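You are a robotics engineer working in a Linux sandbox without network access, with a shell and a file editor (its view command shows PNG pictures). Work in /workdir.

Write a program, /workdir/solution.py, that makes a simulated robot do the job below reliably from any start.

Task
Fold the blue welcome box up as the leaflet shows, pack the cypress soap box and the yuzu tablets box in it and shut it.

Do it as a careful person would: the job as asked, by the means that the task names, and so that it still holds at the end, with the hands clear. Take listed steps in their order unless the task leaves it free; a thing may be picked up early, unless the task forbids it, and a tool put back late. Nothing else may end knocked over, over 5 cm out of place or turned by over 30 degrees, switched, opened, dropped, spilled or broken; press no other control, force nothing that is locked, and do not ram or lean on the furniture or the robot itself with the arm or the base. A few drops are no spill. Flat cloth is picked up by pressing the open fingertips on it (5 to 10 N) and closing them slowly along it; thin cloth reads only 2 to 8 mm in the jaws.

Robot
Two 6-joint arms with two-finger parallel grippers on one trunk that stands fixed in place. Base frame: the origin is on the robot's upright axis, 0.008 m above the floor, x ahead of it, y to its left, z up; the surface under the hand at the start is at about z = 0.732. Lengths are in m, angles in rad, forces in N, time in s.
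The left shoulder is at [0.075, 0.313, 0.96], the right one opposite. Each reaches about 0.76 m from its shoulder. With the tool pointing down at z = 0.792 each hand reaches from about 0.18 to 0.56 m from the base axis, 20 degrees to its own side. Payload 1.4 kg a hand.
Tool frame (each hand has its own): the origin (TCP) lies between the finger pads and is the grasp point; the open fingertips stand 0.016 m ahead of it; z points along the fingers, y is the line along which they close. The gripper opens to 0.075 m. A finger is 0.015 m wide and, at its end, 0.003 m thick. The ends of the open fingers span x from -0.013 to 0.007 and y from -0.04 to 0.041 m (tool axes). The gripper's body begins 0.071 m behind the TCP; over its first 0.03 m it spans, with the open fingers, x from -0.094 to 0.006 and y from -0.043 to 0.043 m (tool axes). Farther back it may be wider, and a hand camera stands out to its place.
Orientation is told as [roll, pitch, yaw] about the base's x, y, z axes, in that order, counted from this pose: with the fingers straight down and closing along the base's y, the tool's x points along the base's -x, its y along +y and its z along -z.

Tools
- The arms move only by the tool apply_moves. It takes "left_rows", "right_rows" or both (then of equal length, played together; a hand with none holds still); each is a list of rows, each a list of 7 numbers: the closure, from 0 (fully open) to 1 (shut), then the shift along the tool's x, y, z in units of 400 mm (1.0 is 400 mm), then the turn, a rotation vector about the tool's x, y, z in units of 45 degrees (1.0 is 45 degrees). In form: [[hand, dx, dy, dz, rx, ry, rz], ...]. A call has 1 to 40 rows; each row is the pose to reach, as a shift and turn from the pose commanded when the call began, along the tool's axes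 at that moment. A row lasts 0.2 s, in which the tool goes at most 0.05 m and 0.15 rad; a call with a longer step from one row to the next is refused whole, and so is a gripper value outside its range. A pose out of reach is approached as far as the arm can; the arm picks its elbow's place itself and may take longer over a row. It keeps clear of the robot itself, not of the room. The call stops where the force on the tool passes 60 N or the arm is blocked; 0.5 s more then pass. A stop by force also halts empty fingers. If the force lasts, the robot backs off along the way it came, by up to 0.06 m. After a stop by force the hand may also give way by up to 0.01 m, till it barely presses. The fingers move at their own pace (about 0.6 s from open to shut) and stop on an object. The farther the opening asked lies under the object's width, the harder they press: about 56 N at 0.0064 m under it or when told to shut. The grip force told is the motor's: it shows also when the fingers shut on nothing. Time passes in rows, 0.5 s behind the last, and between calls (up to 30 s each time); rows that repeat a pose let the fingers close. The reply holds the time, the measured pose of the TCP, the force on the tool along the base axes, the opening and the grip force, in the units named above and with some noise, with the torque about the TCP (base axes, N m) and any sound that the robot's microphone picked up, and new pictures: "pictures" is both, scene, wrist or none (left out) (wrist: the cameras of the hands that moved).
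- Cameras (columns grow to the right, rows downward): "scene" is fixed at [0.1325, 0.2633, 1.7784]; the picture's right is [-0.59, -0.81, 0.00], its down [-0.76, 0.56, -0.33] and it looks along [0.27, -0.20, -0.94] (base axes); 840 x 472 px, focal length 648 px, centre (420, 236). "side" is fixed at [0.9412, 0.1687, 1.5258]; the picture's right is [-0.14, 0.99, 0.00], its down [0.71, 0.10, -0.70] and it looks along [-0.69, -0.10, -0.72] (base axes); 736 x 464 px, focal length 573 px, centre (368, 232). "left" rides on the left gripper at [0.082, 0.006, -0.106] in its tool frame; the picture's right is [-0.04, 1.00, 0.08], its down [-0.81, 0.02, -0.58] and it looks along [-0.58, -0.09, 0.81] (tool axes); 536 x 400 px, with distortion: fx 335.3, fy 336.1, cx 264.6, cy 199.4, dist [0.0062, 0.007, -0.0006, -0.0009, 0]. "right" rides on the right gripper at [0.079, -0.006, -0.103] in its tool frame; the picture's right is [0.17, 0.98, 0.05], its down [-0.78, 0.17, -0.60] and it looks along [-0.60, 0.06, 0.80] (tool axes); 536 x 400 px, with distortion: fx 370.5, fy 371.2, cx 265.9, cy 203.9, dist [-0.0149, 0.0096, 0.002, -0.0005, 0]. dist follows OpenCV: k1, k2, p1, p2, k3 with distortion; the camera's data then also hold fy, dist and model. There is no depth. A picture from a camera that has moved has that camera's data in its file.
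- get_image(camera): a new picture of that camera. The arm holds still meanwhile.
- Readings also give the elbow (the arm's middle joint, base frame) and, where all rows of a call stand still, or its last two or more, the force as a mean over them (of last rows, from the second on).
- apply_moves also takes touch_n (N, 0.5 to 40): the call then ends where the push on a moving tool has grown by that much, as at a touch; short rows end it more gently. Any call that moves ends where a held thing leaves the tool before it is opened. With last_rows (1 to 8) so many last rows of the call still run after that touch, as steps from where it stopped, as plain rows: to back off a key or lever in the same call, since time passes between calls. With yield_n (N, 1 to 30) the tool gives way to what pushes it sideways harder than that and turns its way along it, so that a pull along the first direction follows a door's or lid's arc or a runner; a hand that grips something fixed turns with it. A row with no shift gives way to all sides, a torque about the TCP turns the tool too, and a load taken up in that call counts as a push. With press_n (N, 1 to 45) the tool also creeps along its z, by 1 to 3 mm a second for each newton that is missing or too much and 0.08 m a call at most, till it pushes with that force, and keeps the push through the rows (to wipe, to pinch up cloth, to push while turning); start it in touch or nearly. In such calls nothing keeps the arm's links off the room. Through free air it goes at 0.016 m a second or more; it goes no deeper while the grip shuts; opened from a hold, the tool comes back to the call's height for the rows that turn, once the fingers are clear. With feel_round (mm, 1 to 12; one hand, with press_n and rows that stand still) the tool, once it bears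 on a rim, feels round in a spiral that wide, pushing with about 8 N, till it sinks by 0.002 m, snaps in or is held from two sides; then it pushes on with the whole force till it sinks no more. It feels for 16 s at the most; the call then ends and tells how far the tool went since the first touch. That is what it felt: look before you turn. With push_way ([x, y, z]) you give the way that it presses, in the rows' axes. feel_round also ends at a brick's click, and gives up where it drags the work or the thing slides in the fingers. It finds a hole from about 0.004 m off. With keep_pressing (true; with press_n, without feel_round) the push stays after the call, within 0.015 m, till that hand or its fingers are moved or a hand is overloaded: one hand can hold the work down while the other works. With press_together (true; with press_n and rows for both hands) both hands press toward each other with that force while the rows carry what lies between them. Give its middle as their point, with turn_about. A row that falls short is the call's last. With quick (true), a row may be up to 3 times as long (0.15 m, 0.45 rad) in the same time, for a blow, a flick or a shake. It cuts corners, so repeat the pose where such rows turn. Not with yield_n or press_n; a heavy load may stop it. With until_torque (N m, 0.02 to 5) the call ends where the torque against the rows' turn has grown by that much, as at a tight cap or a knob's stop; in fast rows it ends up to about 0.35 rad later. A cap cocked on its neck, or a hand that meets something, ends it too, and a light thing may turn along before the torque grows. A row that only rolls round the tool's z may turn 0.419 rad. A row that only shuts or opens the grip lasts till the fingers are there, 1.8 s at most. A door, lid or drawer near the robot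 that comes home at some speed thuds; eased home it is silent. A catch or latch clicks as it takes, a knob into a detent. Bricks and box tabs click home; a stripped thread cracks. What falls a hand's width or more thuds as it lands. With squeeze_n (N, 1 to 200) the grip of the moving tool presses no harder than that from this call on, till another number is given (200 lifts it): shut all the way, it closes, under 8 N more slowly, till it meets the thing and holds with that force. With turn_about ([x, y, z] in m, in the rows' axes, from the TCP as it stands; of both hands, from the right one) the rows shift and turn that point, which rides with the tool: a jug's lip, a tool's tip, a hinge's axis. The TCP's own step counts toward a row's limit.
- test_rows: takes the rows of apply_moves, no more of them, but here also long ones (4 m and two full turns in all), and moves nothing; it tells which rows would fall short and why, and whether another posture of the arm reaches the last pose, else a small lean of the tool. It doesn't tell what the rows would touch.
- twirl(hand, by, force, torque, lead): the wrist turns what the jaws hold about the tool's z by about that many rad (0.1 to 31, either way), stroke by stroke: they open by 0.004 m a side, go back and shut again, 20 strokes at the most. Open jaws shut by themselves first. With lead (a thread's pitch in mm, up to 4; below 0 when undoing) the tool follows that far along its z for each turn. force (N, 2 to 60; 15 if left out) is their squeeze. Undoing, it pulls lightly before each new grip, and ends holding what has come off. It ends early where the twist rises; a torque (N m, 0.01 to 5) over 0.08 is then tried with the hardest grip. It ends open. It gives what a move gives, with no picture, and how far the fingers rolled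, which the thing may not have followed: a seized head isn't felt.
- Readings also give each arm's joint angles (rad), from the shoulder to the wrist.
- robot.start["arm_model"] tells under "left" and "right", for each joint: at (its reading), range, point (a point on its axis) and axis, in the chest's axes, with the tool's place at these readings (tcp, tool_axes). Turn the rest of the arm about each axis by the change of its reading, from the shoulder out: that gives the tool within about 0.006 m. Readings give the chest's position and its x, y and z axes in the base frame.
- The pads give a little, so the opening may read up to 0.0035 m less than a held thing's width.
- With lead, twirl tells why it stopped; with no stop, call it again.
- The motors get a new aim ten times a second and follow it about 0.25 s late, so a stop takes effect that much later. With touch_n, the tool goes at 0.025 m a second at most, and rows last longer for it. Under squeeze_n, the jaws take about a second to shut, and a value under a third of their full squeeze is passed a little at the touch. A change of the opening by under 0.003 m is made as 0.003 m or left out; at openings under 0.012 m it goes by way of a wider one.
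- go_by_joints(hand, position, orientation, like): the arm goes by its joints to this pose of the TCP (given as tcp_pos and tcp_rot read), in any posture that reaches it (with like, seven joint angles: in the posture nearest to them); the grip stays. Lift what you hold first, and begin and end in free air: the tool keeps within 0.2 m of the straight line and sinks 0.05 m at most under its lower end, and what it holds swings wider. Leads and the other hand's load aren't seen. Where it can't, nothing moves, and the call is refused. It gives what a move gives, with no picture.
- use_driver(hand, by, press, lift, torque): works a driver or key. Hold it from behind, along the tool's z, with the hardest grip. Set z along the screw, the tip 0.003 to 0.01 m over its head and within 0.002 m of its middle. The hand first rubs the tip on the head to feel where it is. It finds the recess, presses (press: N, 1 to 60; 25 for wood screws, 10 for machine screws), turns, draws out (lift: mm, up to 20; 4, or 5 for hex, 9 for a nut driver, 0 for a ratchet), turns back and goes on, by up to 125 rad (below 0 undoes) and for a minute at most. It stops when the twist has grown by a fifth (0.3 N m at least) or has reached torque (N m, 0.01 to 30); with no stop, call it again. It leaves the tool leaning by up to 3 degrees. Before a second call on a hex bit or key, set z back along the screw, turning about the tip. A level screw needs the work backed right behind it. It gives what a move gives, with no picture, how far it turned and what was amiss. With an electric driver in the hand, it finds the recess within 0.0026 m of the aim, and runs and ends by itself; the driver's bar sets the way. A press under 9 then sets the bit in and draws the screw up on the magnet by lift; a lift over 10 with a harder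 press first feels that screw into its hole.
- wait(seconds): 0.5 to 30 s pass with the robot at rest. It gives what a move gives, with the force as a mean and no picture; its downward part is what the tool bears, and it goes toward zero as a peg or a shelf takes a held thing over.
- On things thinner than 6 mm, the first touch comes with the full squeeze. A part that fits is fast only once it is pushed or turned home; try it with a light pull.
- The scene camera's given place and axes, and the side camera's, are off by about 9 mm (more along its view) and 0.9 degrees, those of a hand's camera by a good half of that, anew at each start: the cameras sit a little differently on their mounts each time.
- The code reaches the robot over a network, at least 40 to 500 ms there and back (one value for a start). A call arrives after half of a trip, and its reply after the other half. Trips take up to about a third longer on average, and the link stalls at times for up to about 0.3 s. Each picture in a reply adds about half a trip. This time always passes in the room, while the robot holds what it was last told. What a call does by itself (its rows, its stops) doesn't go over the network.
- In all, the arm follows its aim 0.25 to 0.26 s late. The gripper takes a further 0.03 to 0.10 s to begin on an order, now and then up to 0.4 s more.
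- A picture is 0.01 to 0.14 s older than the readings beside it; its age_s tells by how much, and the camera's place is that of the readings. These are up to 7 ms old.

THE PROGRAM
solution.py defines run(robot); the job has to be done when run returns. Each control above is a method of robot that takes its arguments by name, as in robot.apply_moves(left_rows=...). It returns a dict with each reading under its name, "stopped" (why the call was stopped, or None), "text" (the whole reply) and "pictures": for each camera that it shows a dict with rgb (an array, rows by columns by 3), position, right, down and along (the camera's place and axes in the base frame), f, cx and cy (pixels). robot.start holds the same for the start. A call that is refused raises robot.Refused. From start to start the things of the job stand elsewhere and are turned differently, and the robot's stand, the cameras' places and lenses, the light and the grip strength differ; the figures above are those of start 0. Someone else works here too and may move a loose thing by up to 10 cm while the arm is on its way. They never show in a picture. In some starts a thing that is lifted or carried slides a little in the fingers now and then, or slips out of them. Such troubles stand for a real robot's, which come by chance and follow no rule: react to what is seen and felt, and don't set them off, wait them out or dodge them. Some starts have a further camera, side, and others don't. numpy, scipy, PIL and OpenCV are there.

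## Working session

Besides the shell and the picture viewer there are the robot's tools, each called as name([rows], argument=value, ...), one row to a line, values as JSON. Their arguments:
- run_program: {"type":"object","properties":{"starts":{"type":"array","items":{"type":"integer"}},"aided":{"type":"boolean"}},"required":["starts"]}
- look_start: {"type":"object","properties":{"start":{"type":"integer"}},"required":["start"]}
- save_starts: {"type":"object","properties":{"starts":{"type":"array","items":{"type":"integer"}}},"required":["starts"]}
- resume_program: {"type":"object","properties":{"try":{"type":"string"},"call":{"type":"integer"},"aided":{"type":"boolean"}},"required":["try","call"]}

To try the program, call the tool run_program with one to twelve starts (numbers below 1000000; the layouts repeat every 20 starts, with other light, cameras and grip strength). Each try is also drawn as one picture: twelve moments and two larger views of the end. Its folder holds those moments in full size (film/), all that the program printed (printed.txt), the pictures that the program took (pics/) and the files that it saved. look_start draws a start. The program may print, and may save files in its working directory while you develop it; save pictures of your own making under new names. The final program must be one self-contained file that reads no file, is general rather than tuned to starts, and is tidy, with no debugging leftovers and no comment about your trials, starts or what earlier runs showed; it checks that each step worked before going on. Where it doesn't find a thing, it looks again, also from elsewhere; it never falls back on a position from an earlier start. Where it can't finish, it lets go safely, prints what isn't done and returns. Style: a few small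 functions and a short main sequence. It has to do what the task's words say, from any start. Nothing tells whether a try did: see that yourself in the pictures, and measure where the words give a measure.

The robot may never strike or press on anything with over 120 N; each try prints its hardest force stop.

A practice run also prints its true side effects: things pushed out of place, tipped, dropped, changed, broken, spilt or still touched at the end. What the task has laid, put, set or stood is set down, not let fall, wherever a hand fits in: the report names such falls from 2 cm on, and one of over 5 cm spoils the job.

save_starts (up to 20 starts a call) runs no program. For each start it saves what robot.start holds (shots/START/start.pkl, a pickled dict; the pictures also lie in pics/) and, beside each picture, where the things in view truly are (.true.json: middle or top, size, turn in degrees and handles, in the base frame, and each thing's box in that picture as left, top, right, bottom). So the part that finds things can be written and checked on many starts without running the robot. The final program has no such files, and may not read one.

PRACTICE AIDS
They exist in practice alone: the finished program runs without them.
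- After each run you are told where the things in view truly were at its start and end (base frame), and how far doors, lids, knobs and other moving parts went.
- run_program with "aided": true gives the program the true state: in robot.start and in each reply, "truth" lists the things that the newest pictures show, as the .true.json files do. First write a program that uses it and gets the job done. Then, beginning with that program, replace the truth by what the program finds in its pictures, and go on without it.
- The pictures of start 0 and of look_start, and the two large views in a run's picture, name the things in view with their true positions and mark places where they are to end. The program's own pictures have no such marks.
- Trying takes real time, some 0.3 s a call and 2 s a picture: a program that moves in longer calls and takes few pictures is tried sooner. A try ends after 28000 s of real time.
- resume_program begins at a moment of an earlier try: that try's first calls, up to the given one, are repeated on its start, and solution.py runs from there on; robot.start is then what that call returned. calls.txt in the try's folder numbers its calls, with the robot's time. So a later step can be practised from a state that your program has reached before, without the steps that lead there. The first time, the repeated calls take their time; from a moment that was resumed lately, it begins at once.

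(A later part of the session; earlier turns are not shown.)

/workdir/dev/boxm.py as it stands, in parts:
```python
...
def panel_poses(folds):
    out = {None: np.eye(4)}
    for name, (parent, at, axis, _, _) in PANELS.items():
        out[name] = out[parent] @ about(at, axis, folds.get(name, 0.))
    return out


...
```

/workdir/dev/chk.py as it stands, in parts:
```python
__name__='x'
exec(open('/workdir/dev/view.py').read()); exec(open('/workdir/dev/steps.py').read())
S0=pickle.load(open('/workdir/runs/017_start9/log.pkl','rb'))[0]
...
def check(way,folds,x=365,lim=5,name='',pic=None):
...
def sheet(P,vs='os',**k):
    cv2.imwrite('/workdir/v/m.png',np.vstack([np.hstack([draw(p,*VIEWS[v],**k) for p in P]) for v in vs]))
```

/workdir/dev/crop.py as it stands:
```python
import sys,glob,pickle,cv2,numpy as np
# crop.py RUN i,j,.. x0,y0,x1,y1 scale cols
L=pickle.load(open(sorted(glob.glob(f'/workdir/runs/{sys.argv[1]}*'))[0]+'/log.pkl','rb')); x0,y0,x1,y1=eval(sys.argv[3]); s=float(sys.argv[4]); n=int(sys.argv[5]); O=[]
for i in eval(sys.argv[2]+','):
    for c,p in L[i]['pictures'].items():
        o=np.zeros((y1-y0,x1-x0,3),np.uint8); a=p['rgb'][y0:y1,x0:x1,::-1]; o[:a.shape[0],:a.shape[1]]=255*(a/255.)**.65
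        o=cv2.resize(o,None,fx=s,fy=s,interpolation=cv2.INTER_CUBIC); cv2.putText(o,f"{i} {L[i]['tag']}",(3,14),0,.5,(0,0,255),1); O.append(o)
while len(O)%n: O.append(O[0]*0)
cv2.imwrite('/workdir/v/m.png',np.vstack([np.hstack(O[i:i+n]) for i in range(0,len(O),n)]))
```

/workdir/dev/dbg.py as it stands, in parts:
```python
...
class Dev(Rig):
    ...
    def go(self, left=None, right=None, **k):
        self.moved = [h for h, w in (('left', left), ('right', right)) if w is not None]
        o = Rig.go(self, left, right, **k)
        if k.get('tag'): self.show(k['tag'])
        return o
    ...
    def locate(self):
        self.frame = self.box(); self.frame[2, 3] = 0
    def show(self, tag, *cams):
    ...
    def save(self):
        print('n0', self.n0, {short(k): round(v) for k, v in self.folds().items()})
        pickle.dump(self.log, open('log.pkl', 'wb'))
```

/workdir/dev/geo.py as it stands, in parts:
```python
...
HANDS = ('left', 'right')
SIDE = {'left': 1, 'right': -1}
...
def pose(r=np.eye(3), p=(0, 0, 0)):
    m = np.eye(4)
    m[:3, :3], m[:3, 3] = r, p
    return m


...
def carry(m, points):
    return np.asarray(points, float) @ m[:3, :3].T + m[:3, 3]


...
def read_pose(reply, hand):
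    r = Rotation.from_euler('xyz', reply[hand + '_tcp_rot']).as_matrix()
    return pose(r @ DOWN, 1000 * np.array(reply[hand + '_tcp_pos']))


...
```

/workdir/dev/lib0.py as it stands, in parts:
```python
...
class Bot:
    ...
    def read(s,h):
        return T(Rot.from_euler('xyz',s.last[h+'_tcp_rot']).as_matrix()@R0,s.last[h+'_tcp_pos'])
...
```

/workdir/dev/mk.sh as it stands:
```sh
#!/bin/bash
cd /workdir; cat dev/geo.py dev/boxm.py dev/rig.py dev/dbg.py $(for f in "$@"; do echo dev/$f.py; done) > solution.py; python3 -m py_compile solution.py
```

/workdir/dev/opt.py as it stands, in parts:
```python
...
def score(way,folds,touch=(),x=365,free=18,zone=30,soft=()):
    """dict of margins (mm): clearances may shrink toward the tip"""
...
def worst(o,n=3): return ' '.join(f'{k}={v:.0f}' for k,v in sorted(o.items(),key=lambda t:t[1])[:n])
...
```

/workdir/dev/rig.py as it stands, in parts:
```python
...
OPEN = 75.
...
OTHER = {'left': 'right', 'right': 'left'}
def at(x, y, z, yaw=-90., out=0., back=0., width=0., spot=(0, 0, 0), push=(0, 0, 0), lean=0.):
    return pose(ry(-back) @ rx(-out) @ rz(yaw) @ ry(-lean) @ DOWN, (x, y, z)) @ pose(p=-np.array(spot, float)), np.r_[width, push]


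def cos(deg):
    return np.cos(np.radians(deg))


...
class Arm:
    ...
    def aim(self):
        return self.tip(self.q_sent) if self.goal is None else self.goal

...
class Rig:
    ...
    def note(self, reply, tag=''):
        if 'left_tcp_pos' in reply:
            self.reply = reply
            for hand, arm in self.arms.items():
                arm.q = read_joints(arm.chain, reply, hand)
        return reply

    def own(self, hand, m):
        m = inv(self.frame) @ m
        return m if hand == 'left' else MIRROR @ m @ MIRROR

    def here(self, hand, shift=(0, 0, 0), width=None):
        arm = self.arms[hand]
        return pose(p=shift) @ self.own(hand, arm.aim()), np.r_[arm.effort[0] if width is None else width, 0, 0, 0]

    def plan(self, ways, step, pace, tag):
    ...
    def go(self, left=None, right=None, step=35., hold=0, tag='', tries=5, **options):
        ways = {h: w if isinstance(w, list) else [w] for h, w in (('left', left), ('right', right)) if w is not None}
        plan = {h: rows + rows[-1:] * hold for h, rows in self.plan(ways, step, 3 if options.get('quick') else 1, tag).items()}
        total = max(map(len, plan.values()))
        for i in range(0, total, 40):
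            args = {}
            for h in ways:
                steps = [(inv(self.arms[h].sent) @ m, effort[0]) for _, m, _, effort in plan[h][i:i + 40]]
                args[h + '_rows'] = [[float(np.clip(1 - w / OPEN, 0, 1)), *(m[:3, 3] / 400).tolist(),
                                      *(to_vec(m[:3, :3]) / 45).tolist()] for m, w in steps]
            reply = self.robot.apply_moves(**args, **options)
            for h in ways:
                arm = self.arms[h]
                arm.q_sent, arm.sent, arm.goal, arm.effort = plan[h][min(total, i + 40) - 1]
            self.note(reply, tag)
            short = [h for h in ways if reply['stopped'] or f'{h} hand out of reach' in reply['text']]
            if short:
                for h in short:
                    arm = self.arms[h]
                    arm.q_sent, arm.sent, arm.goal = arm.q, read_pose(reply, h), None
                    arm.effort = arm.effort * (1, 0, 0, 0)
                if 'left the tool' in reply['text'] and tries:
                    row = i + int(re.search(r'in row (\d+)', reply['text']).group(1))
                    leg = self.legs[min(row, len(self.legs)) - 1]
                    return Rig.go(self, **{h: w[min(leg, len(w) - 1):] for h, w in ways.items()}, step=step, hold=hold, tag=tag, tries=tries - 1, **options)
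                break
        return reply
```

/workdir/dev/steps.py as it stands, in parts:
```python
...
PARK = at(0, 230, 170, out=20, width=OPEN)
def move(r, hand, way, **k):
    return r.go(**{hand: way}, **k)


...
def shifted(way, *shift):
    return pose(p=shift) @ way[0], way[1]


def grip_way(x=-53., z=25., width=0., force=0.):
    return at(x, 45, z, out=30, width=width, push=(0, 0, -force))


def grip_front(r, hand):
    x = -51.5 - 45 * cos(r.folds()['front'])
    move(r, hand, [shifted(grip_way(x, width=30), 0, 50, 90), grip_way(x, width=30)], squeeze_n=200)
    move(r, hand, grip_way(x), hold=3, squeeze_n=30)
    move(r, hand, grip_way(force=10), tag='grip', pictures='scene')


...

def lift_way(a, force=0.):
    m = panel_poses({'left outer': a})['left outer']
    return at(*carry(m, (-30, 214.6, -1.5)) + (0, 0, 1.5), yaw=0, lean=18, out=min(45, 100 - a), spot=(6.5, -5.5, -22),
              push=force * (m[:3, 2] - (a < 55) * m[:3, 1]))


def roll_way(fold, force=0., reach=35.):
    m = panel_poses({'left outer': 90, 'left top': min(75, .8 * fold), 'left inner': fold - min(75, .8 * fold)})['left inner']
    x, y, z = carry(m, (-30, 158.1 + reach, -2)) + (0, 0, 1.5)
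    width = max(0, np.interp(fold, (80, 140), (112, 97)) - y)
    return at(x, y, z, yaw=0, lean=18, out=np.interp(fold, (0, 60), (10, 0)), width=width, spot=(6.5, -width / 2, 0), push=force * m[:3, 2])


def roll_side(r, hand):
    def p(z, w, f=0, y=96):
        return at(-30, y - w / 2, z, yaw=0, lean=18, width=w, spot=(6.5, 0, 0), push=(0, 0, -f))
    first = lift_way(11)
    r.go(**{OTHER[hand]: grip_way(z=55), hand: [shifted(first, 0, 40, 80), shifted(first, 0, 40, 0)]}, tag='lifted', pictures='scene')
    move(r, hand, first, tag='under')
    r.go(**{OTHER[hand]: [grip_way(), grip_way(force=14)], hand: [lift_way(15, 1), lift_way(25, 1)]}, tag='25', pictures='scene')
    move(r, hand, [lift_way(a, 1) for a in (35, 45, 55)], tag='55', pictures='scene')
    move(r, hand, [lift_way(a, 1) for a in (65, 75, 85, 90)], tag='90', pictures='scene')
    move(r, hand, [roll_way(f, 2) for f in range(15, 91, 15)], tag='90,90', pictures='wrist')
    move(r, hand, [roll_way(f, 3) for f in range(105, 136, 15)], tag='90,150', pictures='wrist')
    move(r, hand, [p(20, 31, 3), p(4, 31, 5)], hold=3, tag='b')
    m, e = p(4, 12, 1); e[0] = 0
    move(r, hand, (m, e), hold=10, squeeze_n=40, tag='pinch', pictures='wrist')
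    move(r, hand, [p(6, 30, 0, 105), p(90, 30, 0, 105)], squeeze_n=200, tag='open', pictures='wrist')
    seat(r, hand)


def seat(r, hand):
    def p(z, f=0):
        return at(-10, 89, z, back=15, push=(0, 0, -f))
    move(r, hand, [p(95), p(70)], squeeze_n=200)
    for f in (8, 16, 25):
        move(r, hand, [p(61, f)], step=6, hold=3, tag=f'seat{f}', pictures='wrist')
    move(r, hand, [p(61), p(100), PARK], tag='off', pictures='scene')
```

resume_program(try="035_start9", call=109, aided=true)

```text
start 9: the program ran to its end; ended at 309 s after 29 calls; force stops 0; side effects: welcome box is still touched; welcome box left inner is still touched; picture: runs/036_start9/film.png
truly, at the start (base frame, m): blue welcome box middle [0.345, 0.054, 0.749], turned -93.0 degrees; cypress soap box middle [0.515, -0.247, 0.757], turned 140.0 degrees; blue welcome box inside top [0.349, 0.054, 0.751], turned -93.0 degrees; yuzu tablets box middle [0.573, 0.34, 0.756], turned 129.0 degrees; blue welcome box left inner wall middle [0.356, 0.24, 0.749], turned to -0.0 degrees (shut 90.0, open 0.0); blue welcome box right inner wall middle [0.334, -0.132, 0.749], turned to -0.0 degrees (shut 90.0, open 0.0); blue welcome box left wall top middle [0.354, 0.208, 0.749], turned to -0.0 degrees (shut 90.0, open 0.0); blue welcome box right wall top middle [0.336, -0.101, 0.749], turned to -0.0 degrees (shut 90.0, open 0.0); blue welcome box left front ear middle [0.273, 0.171, 0.749], turned to -0.0 degrees (shut 90.0, open 0.0); blue welcome box left outer wall middle [0.352, 0.176, 0.749], turned to -0.0 degrees (shut 90.0, open 0.0); blue welcome box right outer wall middle [0.338, -0.068, 0.749], turned to -0.0 degrees (shut 90.0, open 0.0); blue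 welcome box right front ear middle [0.26, -0.054, 0.749], turned to -0.0 degrees (shut 90.0, open 0.0); blue welcome box right back ear middle [0.418, -0.063, 0.749], turned to 0.0 degrees (shut 90.0, open 0.0); blue welcome box left back ear middle [0.431, 0.161, 0.749], turned to 0.0 degrees (shut 90.0, open 0.0)
truly, at the end (base frame, m): blue welcome box middle [0.363, 0.01, 0.749], turned -94.0 degrees; cypress soap box middle [0.515, -0.247, 0.757], turned 140.0 degrees; blue welcome box inside top [0.367, 0.01, 0.751], turned -94.0 degrees; yuzu tablets box middle [0.573, 0.34, 0.756], turned 129.0 degrees; blue welcome box left inner wall middle [0.372, 0.125, 0.819], turned to 23.9 degrees (shut 90.0, open 0.0); blue welcome box front wall middle [0.312, 0.014, 0.778], turned to 90.0 degrees (shut 90.0, open 0.0); blue welcome box left lid wing middle [0.425, 0.109, 0.857], turned to 1.3 degrees (shut 90.0, open 0.0); blue welcome box right inner wall middle [0.356, -0.076, 0.78], turned to 98.6 degrees (shut 90.0, open 0.0); blue welcome box left wall top middle [0.373, 0.143, 0.794], turned to 58.4 degrees (shut 90.0, open 0.0); blue welcome box right outer wall middle [0.356, -0.083, 0.778], turned to 89.6 degrees (shut 90.0, open 0.0); blue welcome box right wall top middle [0.356, -0.08, 0.808], turned to 80.6 degrees (shut 90.0, open 0.0); blue welcome box left front ear middle [0.341, 0.104, 0.777], turned to 85.7 degrees (shut 90.0, open 0.0); blue welcome box left outer wall middle [0.372, 0.124, 0.77], turned to 45.4 degrees (shut 90.0, open 0.0); blue welcome box left back ear middle [0.4, 0.1, 0.777], turned to 84.0 degrees (shut 90.0, open 0.0); blue welcome box right back ear middle [0.386, -0.082, 0.777], turned to 89.4 degrees (shut 90.0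, open 0.0); blue welcome box lid middle [0.417, 0.006, 0.857], turned to 0.5 degrees (shut 90.0, open 0.0)
truly, parts that move: blue welcome box left inner wall turns from 90 (shut) to 0 (open) degrees: -0 at the start, -0 to 25.3 on the way, 23.9 at the end; blue welcome box right inner wall turns from 90 (shut) to 0 (open) degrees: -0 at the start, -0 to 104.5 on the way, 98.6 at the end; blue welcome box left wall top turns from 90 (shut) to 0 (open) degrees: -0 at the start, -0 to 96.9 on the way, 58.4 at the end; blue welcome box right wall top turns from 90 (shut) to 0 (open) degrees: -0 at the start, -0 to 94.2 on the way, 80.6 at the end; blue welcome box left front ear turns from 90 (shut) to 0 (open) degrees: -0 at the start, -0 to 90.2 on the way, 85.7 at the end; blue welcome box left outer wall turns from 90 (shut) to 0 (open) degrees: -0 at the start, -0 to 90.4 on the way, 45.4 at the end; blue welcome box right outer wall turns from 90 (shut) to 0 (open) degrees: -0 at the start, -0 to 89.9 on the way, 89.6 at the end; blue welcome box right front ear turns from 90 (shut) to 0 (open) degrees: -0 at the start, -0 to 89.5 on the way, 89.4 at the end
t16 right hand : row 1 (row 1: the arm would meet the other arm; short by 0.013 m and 0.087 rad)
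#4 seat16:  || r -12,90,96 e0,0,0
  ! 5 seat25 right hand : row 1 (row 1: the arm would meet the other arm; short by 0.017 m and 0.087 rad)
#5 seat25:  || r -12,90,96 e0,0,0
  ! 6 off right hand : row 1 (row 1: the arm would meet the other arm; short by 0.008 m and 0.105 rad)
#6 off:  || r -12,90,96 e0,0,0 w0
  ! 7  left hand : row 1 (row 1: the arm would meet the other arm; short by 0.013 m and 0.052 rad)
#9 go:  || l 1,229,171 e1,-1,1
#12 grip:  || r -54,45,25 e-1,0,0 w2
#13 lifted: front=82 | box -6,-3,16,-1,9| l -14,244,8 e3,0,2 r -57,48,51 e-4,3,-4 w2
#14 under: lo=2 | box -6,-5,15,-1,9| l -16,205,5 e1,2,-1
#15 25: front=90 lo=12 lt=9 li=8 | box -4,-4,0,-1,0| l -13,196,34 e4,2,0 r -59,50,25 e-6,5,0 w2
#16 55: lo=46 | box -4,-4,0,-1,0| l -14,155,83 e4,0,0
#17 90: lfe=89 lbe=88 lo=82 li=6 | box -4,-4,0,-1,0| l -15,96,105 e2,-1,2
#18 90,90: lo=88 lt=72 li=13 | box -4,-4,0,-1,0| l -19,76,69 e4,-5,3
#19 90,150: lo=82 lt=90 | box -4,-4,0,-1,0| l -19,80,58 e5,1,18
#20 b: lo=84 | box -4,-4,0,-2,0| l -21,81,51 e3,0,45
#21 pinch: lbe=90 lo=90 lt=97 li=6 | box -1,-5,0,-3,0| l -14,85,53 e9,-5,47 w7
#22 open: lfe=87 lbe=85 lo=62 lt=62 li=25 | box -2,-2,0,-1,0| l -26,89,89 e-2,-1,-3
  ! 23  left hand : row 8 (row 8: the arm would meet the other arm; short by 0.0 m and 0.07 rad)
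  ! 24 seat8 left hand : row 1 (row 1: the arm would meet the other arm; short by 0.009 m and 0.122 rad)
#24 seat8: lo=50 lt=59 | box -2,-2,0,-1,0| l -15,90,95 e0,0,0
  ! 25 seat16 left hand : row 1 (row 1: the arm would meet the other arm; short by 0.013 m and 0.122 rad)
#25 seat16:  | box -2,-2,0,-1,0| l -15,90,95 e0,0,0
  ! 26 seat25 left hand : row 1 (row 1: the arm would meet the other arm; short by 0.016 m and 0.122 rad)
#26 seat25:  | box -2,-2,0,-1,0| l -15,90,95 e0,0,0
  ! 27 off left hand : row 1 (row 1: the arm would meet the other arm; short by 0.005 m and 0.105 rad)
#27 off:  | box -2,-2,0,-1,0| l -15,90,95 e0,0,0 w0
  ! 28  right hand : row 1 (row 1: the arm would meet the other arm; short by 0.018 m and 0.052 rad)
  ! 29 end right hand : row 1 (row 1: the arm would meet the other arm; short by 0.005 m and 0.017 rad)
  ! 29 end heard: click
#29 end: lo=45 rt=81 ri=99 | box -2,-13,0,0,0| r -67,61,6 e0,0,0 w30
n0 109 {'front': 90, 'back': 86, 'lid': 1, 'tuck': -1, 'lfe': 86, 'lbe': 84, 'lo': 45, 'lt': 58, 'li': 24, 'lw': 1, 'rfe': 89, 'rbe': 89, 'ro': 90, 'rt': 81, 'ri': 99, 'rw': 0}
```

```bash
cd /workdir && cat > dev/lg.py <<'E'
import sys,glob,pickle
L=pickle.load(open(sorted(glob.glob(f'/workdir/runs/{sys.argv[1]}*'))[0]+'/log.pkl','rb'))
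def short(k): return ''.join(w[0] for w in k.split()) if ' ' in k else k
K=sys.argv[3].split(',')
for i in eval(f'list({sys.argv[2]})'):
    e=L[i]; fr={t['name'] for t in e.get('truth') or []}
    print(i,e['tag'],' '.join(f'{short(k)}={v:.1f}' for k,v in e['tfolds'].items() if short(k) in K),len(fr),'blue welcome box front wall' in fr)
E
python3 dev/lg.py 036 "range(15,23)" front,back,lo,lt,li,lfe,lbe; python3 dev/lg.py 034 "range(11,17)" front,back,ro,rt,ri; python3 dev/crop.py 036 18,19,21 100,20,500,380 1.4 3
```

```text
15 25 front=90.1 back=84.3 lfe=85.6 lbe=84.0 lo=12.5 lt=9.3 li=8.5 16 True
16 55 front=90.1 back=84.3 lfe=85.8 lbe=84.0 lo=45.7 lt=8.9 li=7.8 16 True
17 90 front=90.1 back=84.0 lfe=88.9 lbe=88.1 lo=82.4 lt=8.9 li=6.3 16 True
18 90,90 front=90.2 back=84.0 lfe=89.3 lbe=89.0 lo=87.6 lt=71.6 li=12.8 16 True
19 90,150 front=90.1 back=84.1 lfe=88.9 lbe=88.0 lo=82.0 lt=89.6 li=13.8 16 True
20 b front=90.0 back=84.2 lfe=89.0 lbe=88.4 lo=84.2 lt=90.3 li=13.8 16 True
21 pinch front=89.3 back=85.2 lfe=90.2 lbe=90.0 lo=90.4 lt=96.9 li=6.5 16 True
22 open front=90.0 back=85.9 lfe=87.2 lbe=85.1 lo=61.7 lt=61.5 li=25.3 16 True
11 90 front=90.8 back=82.6 ro=78.8 rt=7.7 ri=6.6 16 True
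12 90,90 front=90.8 back=82.6 ro=87.6 rt=73.0 ri=12.6 16 True
13 90,150 front=90.7 back=83.3 ro=88.5 rt=90.7 ri=59.2 16 True
14 b front=90.7 back=85.6 ro=89.0 rt=94.0 ri=68.0 16 True
15 b front=90.6 back=85.6 ro=89.0 rt=93.2 ri=69.0 16 True
16 b front=90.6 back=85.6 ro=89.0 rt=93.2 ri=69.1 16 True
```

View /workdir/v/m.png

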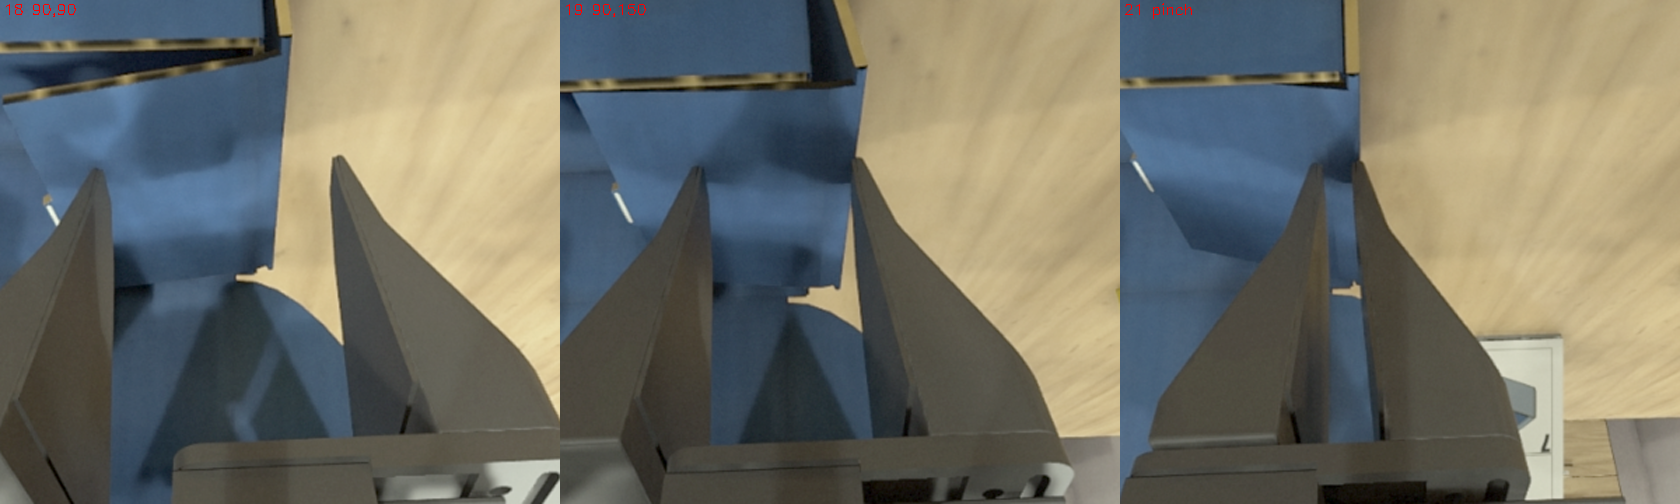

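```bash
cd /workdir && python3 - <<'E'
s=open('dev/steps.py').read()
a=s.index("def lift_way")
s=s[:a]+'''def lift_way(a, force=0.):
    m = panel_poses({'left outer': a})['left outer']
    width = np.interp(a, (35, 85), (0, 68))
    return at(*carry(m, (-30, 214.6, -1.5)) + (0, 0, 1.5), yaw=0, lean=18, out=min(45, 100 - a), width=width,
              spot=(6.5, -5.5 - width / 2, -22), push=force * (m[:3, 2] - (a < 55) * m[:3, 1]))


def roll_way(fold, width=68.):
    m = panel_poses({'left outer': 90, 'left top': min(88, .85 * fold), 'left inner': fold - min(88, .85 * fold)})['left inner']
    return at(*carry(m, (-30, 158.1 + 38, -2)) + (0, 0, 1.5), yaw=0, lean=18, out=np.interp(fold, (0, 60), (10, 0)), width=width,
              spot=(6.5, -width / 2, 0), push=2.5 * m[:3, 2])


def roll_side(r, hand):
    def p(z, w, f=0, y=96):
        return at(-28, y - w / 2, z, yaw=0, lean=18, width=w, spot=(6.5, 0, 0), push=(0, 0, -f))
    first = lift_way(11)
    r.go(**{OTHER[hand]: grip_way(z=55), hand: [shifted(first, 0, 40, 80), shifted(first, 0, 40, 0)]}, tag='lifted', pictures='scene')
    move(r, hand, first, tag='under', squeeze_n=200)
    r.go(**{OTHER[hand]: [grip_way(), grip_way(force=14)], hand: [lift_way(15, 1), lift_way(25, 1)]}, tag='25', pictures='scene')
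    move(r, hand, [lift_way(a, 1) for a in (35, 45, 55, 65, 75, 85, 90)], tag='90', pictures='scene')
    move(r, hand, [roll_way(f) for f in range(15, 91, 15)], tag='90,90', pictures='wrist')
    move(r, hand, [roll_way(f) for f in (105, 120)], tag='90,120', pictures='wrist')
    move(r, hand, [roll_way(f, w) for f, w in np.linspace((120, 62), (135, 37), 5)], tag='90,135', pictures='wrist')
    move(r, hand, [p(20, 31, 3), p(4, 31, 5)], hold=3, tag='b')
    m, e = p(4, 12, 1); e[0] = 0
    move(r, hand, (m, e), hold=10, squeeze_n=40, tag='pinch', pictures='wrist')
    move(r, hand, [p(6, 30, 0, 105), p(90, 30, 0, 105), at(-40, 200, 130, yaw=0), PARK], squeeze_n=200, tag='open', pictures='scene')


def free_front(r, hand):
    move(r, hand, grip_way(), hold=2)
    move(r, hand, [grip_way(width=30)] * 3 + [shifted(grip_way(width=30), 0, 50, 90), PARK], squeeze_n=200)


def seat(r, hand):
    def p(z, f=0):
        return at(-10, 89, z, back=15, push=(0, 0, -f))
    move(r, hand, [shifted(p(110), -20, 60, 0), p(95), p(70)], squeeze_n=200)
    for f in (8, 16, 25):
        move(r, hand, [p(61, f)], step=6, hold=3, tag=f'seat{f}', pictures='wrist')
    move(r, hand, [p(61), p(100), shifted(p(110), -20, 60, 0), PARK], tag='off', pictures='scene')
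'''
open('dev/steps.py','w').write(s)
E
cat > dev/e4.py <<'E'

def run(robot):
    r=Dev(robot,'005_start9','035',109)
    try:
        r.locate()
        move(r,'right',[r.here('right',(0,7,0)),r.here('right',(0,7,90)),at(-40,200,130,yaw=0),PARK])
        free_front(r,'left')
        r.show('go','scene'); r.locate()
        seat(r,'right'); r.locate()
        grip_front(r,'right'); r.locate()
        roll_side(r,'left')
        free_front(r,'right')
        r.show('go','scene'); r.locate()
        seat(r,'left')
    finally: r.save()
E
dev/mk.sh steps e4
```

```text
(no output)
```

resume_program(try="035_start9", call=109, aided=true)

```text
start 9: the program ran to its end; ended at 328 s after 30 calls; force stops 0; side effects: none; picture: runs/037_start9/film.png
truly, at the start (base frame, m): blue welcome box middle [0.345, 0.054, 0.749], turned -93.0 degrees; cypress soap box middle [0.515, -0.247, 0.757], turned 140.0 degrees; blue welcome box inside top [0.349, 0.054, 0.751], turned -93.0 degrees; yuzu tablets box middle [0.573, 0.34, 0.756], turned 129.0 degrees; blue welcome box left inner wall middle [0.356, 0.24, 0.749], turned to -0.0 degrees (shut 90.0, open 0.0); blue welcome box right inner wall middle [0.334, -0.132, 0.749], turned to -0.0 degrees (shut 90.0, open 0.0); blue welcome box left wall top middle [0.354, 0.208, 0.749], turned to -0.0 degrees (shut 90.0, open 0.0); blue welcome box right wall top middle [0.336, -0.101, 0.749], turned to -0.0 degrees (shut 90.0, open 0.0); blue welcome box left front ear middle [0.273, 0.171, 0.749], turned to -0.0 degrees (shut 90.0, open 0.0); blue welcome box left outer wall middle [0.352, 0.176, 0.749], turned to -0.0 degrees (shut 90.0, open 0.0); blue welcome box right outer wall middle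 [0.338, -0.068, 0.749], turned to -0.0 degrees (shut 90.0, open 0.0); blue welcome box right front ear middle [0.26, -0.054, 0.749], turned to -0.0 degrees (shut 90.0, open 0.0); blue welcome box right back ear middle [0.418, -0.063, 0.749], turned to 0.0 degrees (shut 90.0, open 0.0); blue welcome box left back ear middle [0.431, 0.161, 0.749], turned to 0.0 degrees (shut 90.0, open 0.0)
truly, at the end (base frame, m): blue welcome box middle [0.381, 0.012, 0.749], turned -97.0 degrees; cypress soap box middle [0.515, -0.247, 0.757], turned 140.0 degrees; blue welcome box inside top [0.385, 0.011, 0.751], turned -97.0 degrees; yuzu tablets box middle [0.573, 0.34, 0.756], turned 129.0 degrees; blue welcome box right lid wing middle [0.424, -0.097, 0.857], turned to -0.0 degrees (shut 90.0, open 0.0); blue welcome box left lid wing middle [0.447, 0.108, 0.857], turned to 1.3 degrees (shut 90.0, open 0.0); blue welcome box right wall top middle [0.371, -0.078, 0.807], turned to 91.8 degrees (shut 90.0, open 0.0); blue welcome box left inner wall middle [0.402, 0.197, 0.752], turned to 1.3 degrees (shut 90.0, open 0.0); blue welcome box right outer wall middle [0.37, -0.081, 0.778], turned to 89.5 degrees (shut 90.0, open 0.0); blue welcome box right back ear middle [0.4, -0.081, 0.777], turned to 89.4 degrees (shut 90.0, open 0.0); blue welcome box right inner wall middle [0.371, -0.074, 0.779], turned to 87.5 degrees (shut 90.0, open 0.0); blue welcome box left wall top middle [0.398, 0.165, 0.75], turned to 1.3 degrees (shut 90.0, open 0.0); blue welcome box left back ear middle [0.421, 0.1, 0.777], turned to 84.0 degrees (shut 90.0, open 0.0); blue welcome box left front ear middle [0.362, 0.109, 0.777], turned to 76.9 degrees (shut 90.0, open 0.0); blue welcome box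 left outer wall middle [0.395, 0.133, 0.749], turned to 0.6 degrees (shut 90.0, open 0.0); blue welcome box tuck flap middle [0.44, 0.005, 0.932], turned to -1.2 degrees (shut 90.0, open 0.0)
truly, parts that move: blue welcome box left inner wall turns from 90 (shut) to 0 (open) degrees: -0 at the start, -0 to 4.4 on the way, 1.3 at the end; blue welcome box right inner wall turns from 90 (shut) to 0 (open) degrees: -0 at the start, -0 to 101.7 on the way, 87.5 at the end; blue welcome box left wall top turns from 90 (shut) to 0 (open) degrees: -0 at the start, -0 to 4.7 on the way, 1.3 at the end; blue welcome box right wall top turns from 90 (shut) to 0 (open) degrees: -0 at the start, -0 to 91.8 on the way, 91.8 at the end; blue welcome box left front ear turns from 90 (shut) to 0 (open) degrees: -0 at the start, -0 to 85.6 on the way, 76.9 at the end; blue welcome box left outer wall turns from 90 (shut) to 0 (open) degrees: -0 at the start, -0 to 4.4 on the way, 0.6 at the end; blue welcome box right outer wall turns from 90 (shut) to 0 (open) degrees: -0 at the start, -0 to 89.6 on the way, 89.5 at the end; blue welcome box right front ear turns from 90 (shut) to 0 (open) degrees: -0 at the start, -0 to 89.5 on the way, 89.4 at the end
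#4 go: front=82 back=85 lfe=86 lbe=84 rfe=90 rbe=89 ro=90 rt=78 ri=101 | box 17,-16,0,-1,0| l 11,224,191 e11,-6,21
  ! 6 seat8 heard: click
#6 seat8: front=88 back=88 rt=82 ri=98 || r -12,90,62 e-2,1,1
#7 seat16: rt=91 ri=88 || r -12,90,59 e-2,1,-2
#8 seat25:  || r -15,91,56 e-5,2,-5
#9 off:  || r 1,232,168 e1,2,-2
#12 grip: front=90 || r -54,47,22 e-1,2,-3 w2
#13 lifted:  | box -4,-3,25,-1,1| l 9,224,28 e26,-19,22 r -55,49,49 e-2,4,-6 w2
#14 under: lo=4 lt=5 li=4 | box -5,-21,18,-3,4| l 13,196,25 e30,-8,19
#15 25: lo=1 lt=1 li=1 || l 5,177,58 e22,-17,24 r -53,46,22 e0,1,-3 w2
#16 90:  || l -1,118,128 e16,-12,31
#17 90,90:  || l -10,73,95 e14,-10,30
#18 90,120:  || l -7,78,73 e16,-8,29
#19 90,135:  || l -6,72,65 e18,-5,28
#20 b: lfe=83 || l -7,67,31 e15,-13,25
#21 pinch: lid=-2 || l -3,72,34 e18,-18,28
#22 open:  || l 11,226,192 e11,-4,22
#25 go:  || r -4,230,167 e-4,0,-3
#27 seat8:  || l -7,79,77 e3,-10,16
#28 seat16:  || l -23,84,56 e-13,-5,-5
#29 seat25: lfe=77 | box -4,7,0,-1,0| l -42,89,36 e-32,0,-25
#30 off:  | box -4,7,0,-1,0| l 7,227,192 e7,-3,22
n0 109 {'front': 90, 'back': 88, 'lid': -1, 'tuck': -1, 'lfe': 77, 'lbe': 84, 'lo': 1, 'lt': 1, 'li': 1, 'lw': 1, 'rfe': 89, 'rbe': 89, 'ro': 90, 'rt': 92, 'ri': 88, 'rw': 0}
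```

```bash
cd /workdir
python3 - <<'E'
s=open('dev/rig.py').read()
a=s.index("            short = [h for h in ways if"); b=s.index("                break\n        return reply")
s=s[:a]+'''            short = [h for h in HANDS if reply['stopped'] or f'{h} hand out of reach' in reply['text']]
            if short:
                idle = {h: self.here(h, keep=True) for h in short if h not in ways}
                for h in short:
                    self.resync(h)
                if 'left the tool' in reply['text'] and tries:
                    row = i + int(re.search(r'in row (\\d+)', reply['text']).group(1))
                    leg = self.legs[min(row, len(self.legs)) - 1]
                    return Rig.go(self, **idle, **{h: w[min(leg, len(w) - 1):] for h, w in ways.items()}, step=step, hold=hold, tag=tag, tries=tries - 1, **options)
'''+s[b:]
s=s.replace('''    def here(self, hand, shift=(0, 0, 0), width=None):
        arm = self.arms[hand]
        return pose(p=shift) @ self.own(hand, arm.aim()), np.r_[arm.effort[0] if width is None else width, 0, 0, 0]
''','''    def here(self, hand, shift=(0, 0, 0), width=None, keep=False):
        arm = self.arms[hand]
        push = keep * arm.effort[1:] @ self.frame[:3, :3] * (1, SIDE[hand], 1)
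        return pose(p=shift) @ self.own(hand, arm.aim()), np.r_[arm.effort[0] if width is None else width, push]

    def resync(self, hand):
        arm = self.arms[hand]
        arm.q_sent, arm.sent, arm.goal = arm.q, read_pose(self.reply, hand), None
        arm.effort = arm.effort * (1, 0, 0, 0)
''')
open('dev/rig.py','w').write(s)
s=open('dev/steps.py').read()
s=s.replace("for f in (8, 16, 25):","for f in (18,):")
open('dev/steps.py','w').write(s)
E
cat > dev/e4.py <<'E'

def run(robot):
    r=Dev(robot,'005_start9','037',121)
    try:
        r.locate(); r.resync('left')
        roll_side(r,'left')
        free_front(r,'right')
        r.show('go','scene'); r.locate()
        seat(r,'left')
    finally: r.save()
E
dev/mk.sh steps e4
```

```text
(no output)
```

resume_program(try="037_start9", call=121, aided=true)

```text
start 9: the program ran to its end; ended at 324 s after 16 calls; force stops 0; side effects: none; picture: runs/038_start9/film.png
truly, at the start (base frame, m): blue welcome box middle [0.345, 0.054, 0.749], turned -93.0 degrees; cypress soap box middle [0.515, -0.247, 0.757], turned 140.0 degrees; blue welcome box inside top [0.349, 0.054, 0.751], turned -93.0 degrees; yuzu tablets box middle [0.573, 0.34, 0.756], turned 129.0 degrees; blue welcome box left inner wall middle [0.356, 0.24, 0.749], turned to -0.0 degrees (shut 90.0, open 0.0); blue welcome box right inner wall middle [0.334, -0.132, 0.749], turned to -0.0 degrees (shut 90.0, open 0.0); blue welcome box left wall top middle [0.354, 0.208, 0.749], turned to -0.0 degrees (shut 90.0, open 0.0); blue welcome box right wall top middle [0.336, -0.101, 0.749], turned to -0.0 degrees (shut 90.0, open 0.0); blue welcome box left front ear middle [0.273, 0.171, 0.749], turned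 to -0.0 degrees (shut 90.0, open 0.0); blue welcome box left outer wall middle [0.352, 0.176, 0.749], turned to -0.0 degrees (shut 90.0, open 0.0); blue welcome box right outer wall middle [0.338, -0.068, 0.749], turned to -0.0 degrees (shut 90.0, open 0.0); blue welcome box right front ear middle [0.26, -0.054, 0.749], turned to -0.0 degrees (shut 90.0, open 0.0); blue welcome box right back ear middle [0.418, -0.063, 0.749], turned to 0.0 degrees (shut 90.0, open 0.0); blue welcome box left back ear middle [0.431, 0.161, 0.749], turned to 0.0 degrees (shut 90.0, open 0.0)
truly, at the end (base frame, m): blue welcome box middle [0.383, 0.003, 0.749], turned -97.0 degrees; cypress soap box middle [0.515, -0.247, 0.757], turned 140.0 degrees; blue welcome box inside top [0.387, 0.003, 0.751], turned -97.0 degrees; yuzu tablets box middle [0.573, 0.34, 0.756], turned 129.0 degrees; blue welcome box right lid wing middle [0.425, -0.105, 0.857], turned to -0.0 degrees (shut 90.0, open 0.0); blue welcome box left lid wing middle [0.448, 0.099, 0.857], turned to 1.3 degrees (shut 90.0, open 0.0); blue welcome box right wall top middle [0.373, -0.086, 0.807], turned to 91.8 degrees (shut 90.0, open 0.0); blue welcome box left wall top middle [0.394, 0.093, 0.807], turned to 90.9 degrees (shut 90.0, open 0.0); blue welcome box right outer wall middle [0.373, -0.09, 0.778], turned to 89.5 degrees (shut 90.0, open 0.0); blue welcome box right inner wall middle [0.373, -0.083, 0.779], turned to 87.5 degrees (shut 90.0, open 0.0); blue welcome box left outer wall middle [0.394, 0.096, 0.778], turned to 89.5 degrees (shut 90.0, open 0.0); blue welcome box left inner wall middle [0.393, 0.089, 0.779], turned to 88.4 degrees (shut 90.0, open 0.0); blue welcome box left front ear middle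 [0.365, 0.096, 0.777], turned to 89.4 degrees (shut 90.0, open 0.0); blue welcome box left back ear middle [0.423, 0.089, 0.777], turned to 89.4 degrees (shut 90.0, open 0.0); blue welcome box tuck flap middle [0.439, -0.003, 0.932], turned to -1.2 degrees (shut 90.0, open 0.0); blue welcome box lid middle [0.437, -0.003, 0.857], turned to -1.0 degrees (shut 90.0, open 0.0)
truly, parts that move: blue welcome box left inner wall turns from 90 (shut) to 0 (open) degrees: -0 at the start, -0 to 104.2 on the way, 88.4 at the end; blue welcome box right inner wall turns from 90 (shut) to 0 (open) degrees: -0 at the start, -0 to 101.7 on the way, 87.5 at the end; blue welcome box left wall top turns from 90 (shut) to 0 (open) degrees: -0 at the start, -0 to 98.7 on the way, 90.9 at the end; blue welcome box right wall top turns from 90 (shut) to 0 (open) degrees: -0 at the start, -0 to 91.8 on the way, 91.8 at the end; blue welcome box left front ear turns from 90 (shut) to 0 (open) degrees: -0 at the start, -0 to 89.9 on the way, 89.4 at the end; blue welcome box left outer wall turns from 90 (shut) to 0 (open) degrees: -0 at the start, -0 to 90.4 on the way, 89.5 at the end; blue welcome box right outer wall turns from 90 (shut) to 0 (open) degrees: -0 at the start, -0 to 89.6 on the way, 89.5 at the end; blue welcome box right front ear turns from 90 (shut) to 0 (open) degrees: -0 at the start, -0 to 89.5 on the way, 89.4 at the end
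#1 lifted: front=90 back=88 lfe=86 lbe=84 rfe=89 rbe=89 ro=90 rt=92 ri=88 | box -3,-4,25,-1,1| l -16,243,6 e1,0,0 r -55,49,50 e-2,4,-5 w2
#2 under:  | box -4,-4,25,-1,1| l -17,204,3 e0,1,-3
#3 25: lo=15 lt=8 li=7 | box -2,-2,0,-1,0| l -17,195,32 e0,1,-2 r -56,48,21 e-3,3,-4 w2
#4 90: lfe=89 lbe=89 lo=83 | box -1,-2,0,-2,0| l -16,133,96 e1,3,-1
#5 90,90: lo=90 lt=73 li=12 | box -1,-2,0,-2,0| l -21,83,66 e2,0,0
#6 90,120: lt=99 li=17 | box -1,-2,0,-2,0| l -20,88,45 e4,1,0
#7 90,135: lo=88 li=37 || l -20,82,38 e4,5,1
#8 b: li=60 || l -21,80,3 e1,-1,-3
#9 pinch: lt=76 li=104 || l -21,89,4 e1,-1,-2 w9
  ! 10 open heard: click
#10 open: lt=80 li=99 || l 1,231,169 e1,1,-1
#13 go:  || r -3,230,167 e-3,0,-3
#15 seat18: lt=91 li=89 || l -16,90,57 e-6,1,-4
#16 off:  || l -1,232,170 e-1,2,0
n0 121 {'front': 90, 'back': 89, 'lid': -1, 'tuck': -1, 'lfe': 89, 'lbe': 90, 'lo': 90, 'lt': 91, 'li': 88, 'lw': 1, 'rfe': 89, 'rbe': 89, 'ro': 90, 'rt': 92, 'ri': 88, 'rw': 0}
```

```bash
cd /workdir; python3 - <<'E'
import cv2,pickle,numpy as np
L=pickle.load(open('runs/038_start9/log.pkl','rb')); a=L[-1]['pictures']['scene']['rgb'][:,:,::-1]
b=cv2.imread('start0/pics/000_scene.png')[0:230,200:510]; b=cv2.resize(b,None,fx=2.05,fy=2.05,interpolation=cv2.INTER_CUBIC)
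o=np.zeros((472,840+b.shape[1],3),np.uint8); o[:a.shape[0],:a.shape[1]]=a[:472,:840]; o[:b.shape[0],840:]=b[:472]; cv2.imwrite('v/m.png',o)
E
```

```text
(no output)
```

View /workdir/v/m.png

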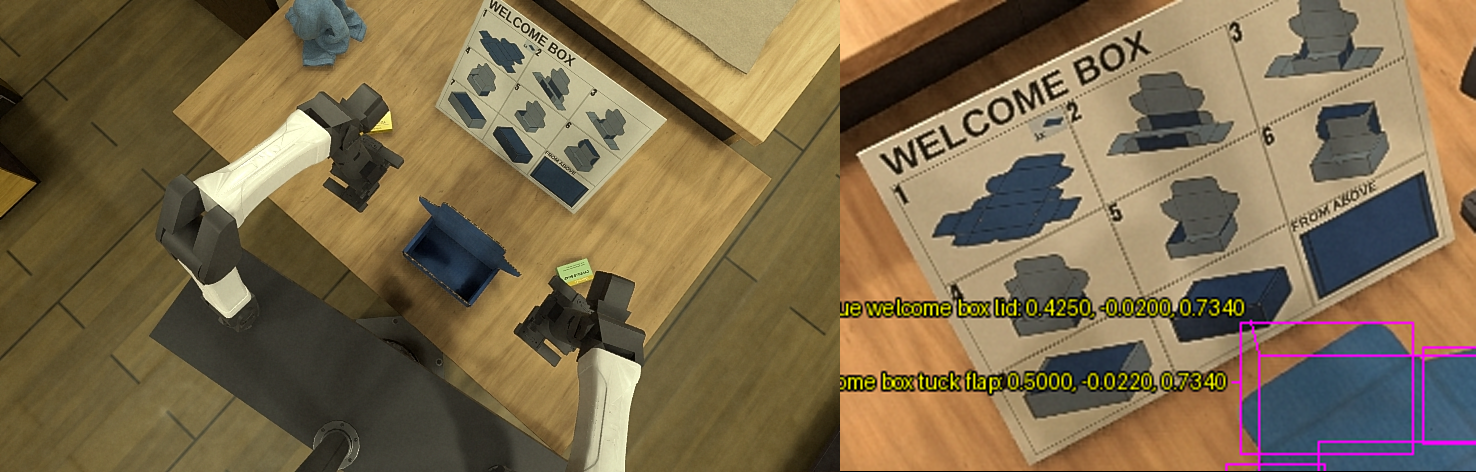

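```bash
cd /workdir
cat >> dev/steps.py <<'E'


BUILT = {'front': 89, 'back': 89, **{f'{h} {p}': 90 for h in HANDS for p in ('front ear', 'back ear', 'outer', 'top', 'inner')}}


def on(panel, folds, way):
    m = pose(p=(0, 0, 1.5)) @ panel_poses(dict(BUILT, **folds))[panel]
    return m @ way[0], np.r_[way[1][0], m[:3, :3] @ way[1][1:]]


def pushed(way, *push):
    return way[0], way[1] + (0, *push)


def tuck_way(t, y=57., width=0., force=0., lean=0., lid=0.):
    return pushed(on('tuck', {'tuck': t, 'lid': lid}, at(240, y, 0, yaw=0, out=90, lean=lean, width=width)), 0, 0, -force)


def wing_way(w, force=0., width=OPEN, out=70., yaw=90., lid=0.):
    m = pose(p=(0, 0, 1.5)) @ panel_poses(dict(BUILT, **{'left wing': w, 'lid': lid}))['left wing']
    return at(*carry(m, (168, 118, -2.5)), yaw=yaw, out=out, width=width, spot=(0, width / 2, 0), push=force * m[:3, 2])


def close_way(lid, tuck=115., slack=0., force=0., out=20., y=10.):
    near = carry(panel_poses({'tuck': tuck})['tuck'], (209 + 29, y, -2))
    tilt = np.interp(lid, (0, 18), (15, 33))
    width = (near[2] + 2) / cos(tilt) + slack
    return on('lid', {'lid': lid}, at(*near, out=out, back=-89 - tilt, width=width, spot=(0, -width / 2, 0), push=force * np.array([-1, 0, .45])))
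E
cat > dev/t.py <<'E'
exec(open('/workdir/dev/opt.py').read())
P=[]
for x in(350,385):
 for lean in(-10,0,10):
  print(x,lean,' | '.join(worst(score(tuck_way(t,force=6,lean=lean),dict(BUILT,tuck=t),(),x,soft=('tuck',)),2) for t in(0,45,90,130,165)))
x=385
for out in(55,70,80):
  print('wing',out,' | '.join(worst(score(wing_way(w,2,OPEN if w<130 else 20,out),dict(BUILT,tuck=95,**{'left wing':w}),('left wing',),x),2) for w in(-20,30,90,120,160)))
for out in(0,20,35):
  print('close',out,' | '.join(worst(score(close_way(l,force=4,out=out),dict(BUILT,tuck=115,lid=l,**{'left wing':93,'right wing':93}),('tuck','lid'),x),2) for l in(0,18,40,58,68)))
check(tuck_way(0),dict(BUILT,tuck=0),x,pic=P);check(tuck_way(165),dict(BUILT,tuck=165),x,pic=P)
check(wing_way(120),dict(BUILT,tuck=95,**{'left wing':120}),x,pic=P);check(close_way(66),dict(BUILT,tuck=115,lid=66,**{'left wing':93,'right wing':93}),x,pic=P)
sheet(P,'os',sc=.9,ctr=(10,40,130))
E
python3 dev/t.py
```

```text
350 -10 ik=22 lid=30 | lid=29 lw=31 | ik=-112 lw=29 | ik=-356 beam=-69 | ik=-362 low=-148
350 0 ik=12 lid=25 | ik=0 lid=23 | ik=-71 lw=23 | ik=-312 beam=-38 | ik=-207 low=-35
350 10 ik=-177 lid=17 | ik=-289 lid=17 | ik=-20 lw=10 | ik=-136 lw=-12 | ik=-76 lw=-12
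385 -10 ik=20 lid=30 | lid=29 lw=31 | ik=-68 lw=29 | ik=-411 low=-154 | ik=-557 low=-46
385 0 ik=10 lid=25 | ik=10 lid=23 | ik=-38 lw=23 | ik=-319 low=-35 | ik=-229 lw=-12
385 10 ik=-160 lid=17 | ik=-283 lid=17 | ik=-61 lw=10 | ik=-112 lw=-12 | ik=-65 lw=-12
wing 55 lw=14 lid=39 | lw=18 lid=40 | lw=29 ik=31 | tuck=18 ik=22 | lid=3 tuck=8
wing 70 lw=19 low=31 | lw=23 ik=31 | ik=27 low=32 | ik=12 tuck=26 | ik=-2 lid=4
wing 80 ik=12 low=15 | ik=12 low=15 | ik=6 low=16 | ik=-25 low=16 | ik=-55 lid=4
close 0 ik=-76 lid=21 | ik=-66 lid=23 | lid=23 tuck=24 | lid=23 tuck=24 | front=20 lid=23
close 20 ik=-5 lid=17 | ik=20 lid=21 | lid=21 tuck=21 | lid=21 tuck=21 | front=19 lid=21
close 35 lid=13 tuck=14 | tuck=18 lid=18 | tuck=18 lid=18 | tuck=18 lid=18 | front=18 tuck=18
 tuck/tip -2   
 back/fing -2 lid/tip 1 lbe/fing -4 lw/fing 1 lo/fing -4 lt/fing -3 li/fing -2 | low plate -5  | MISS 202 q 10,66,127,-88,11,-118
    | MISS 393 q 10,30,140,-16,25,-118
 lid/tip -0 tuck/tip -1   
```

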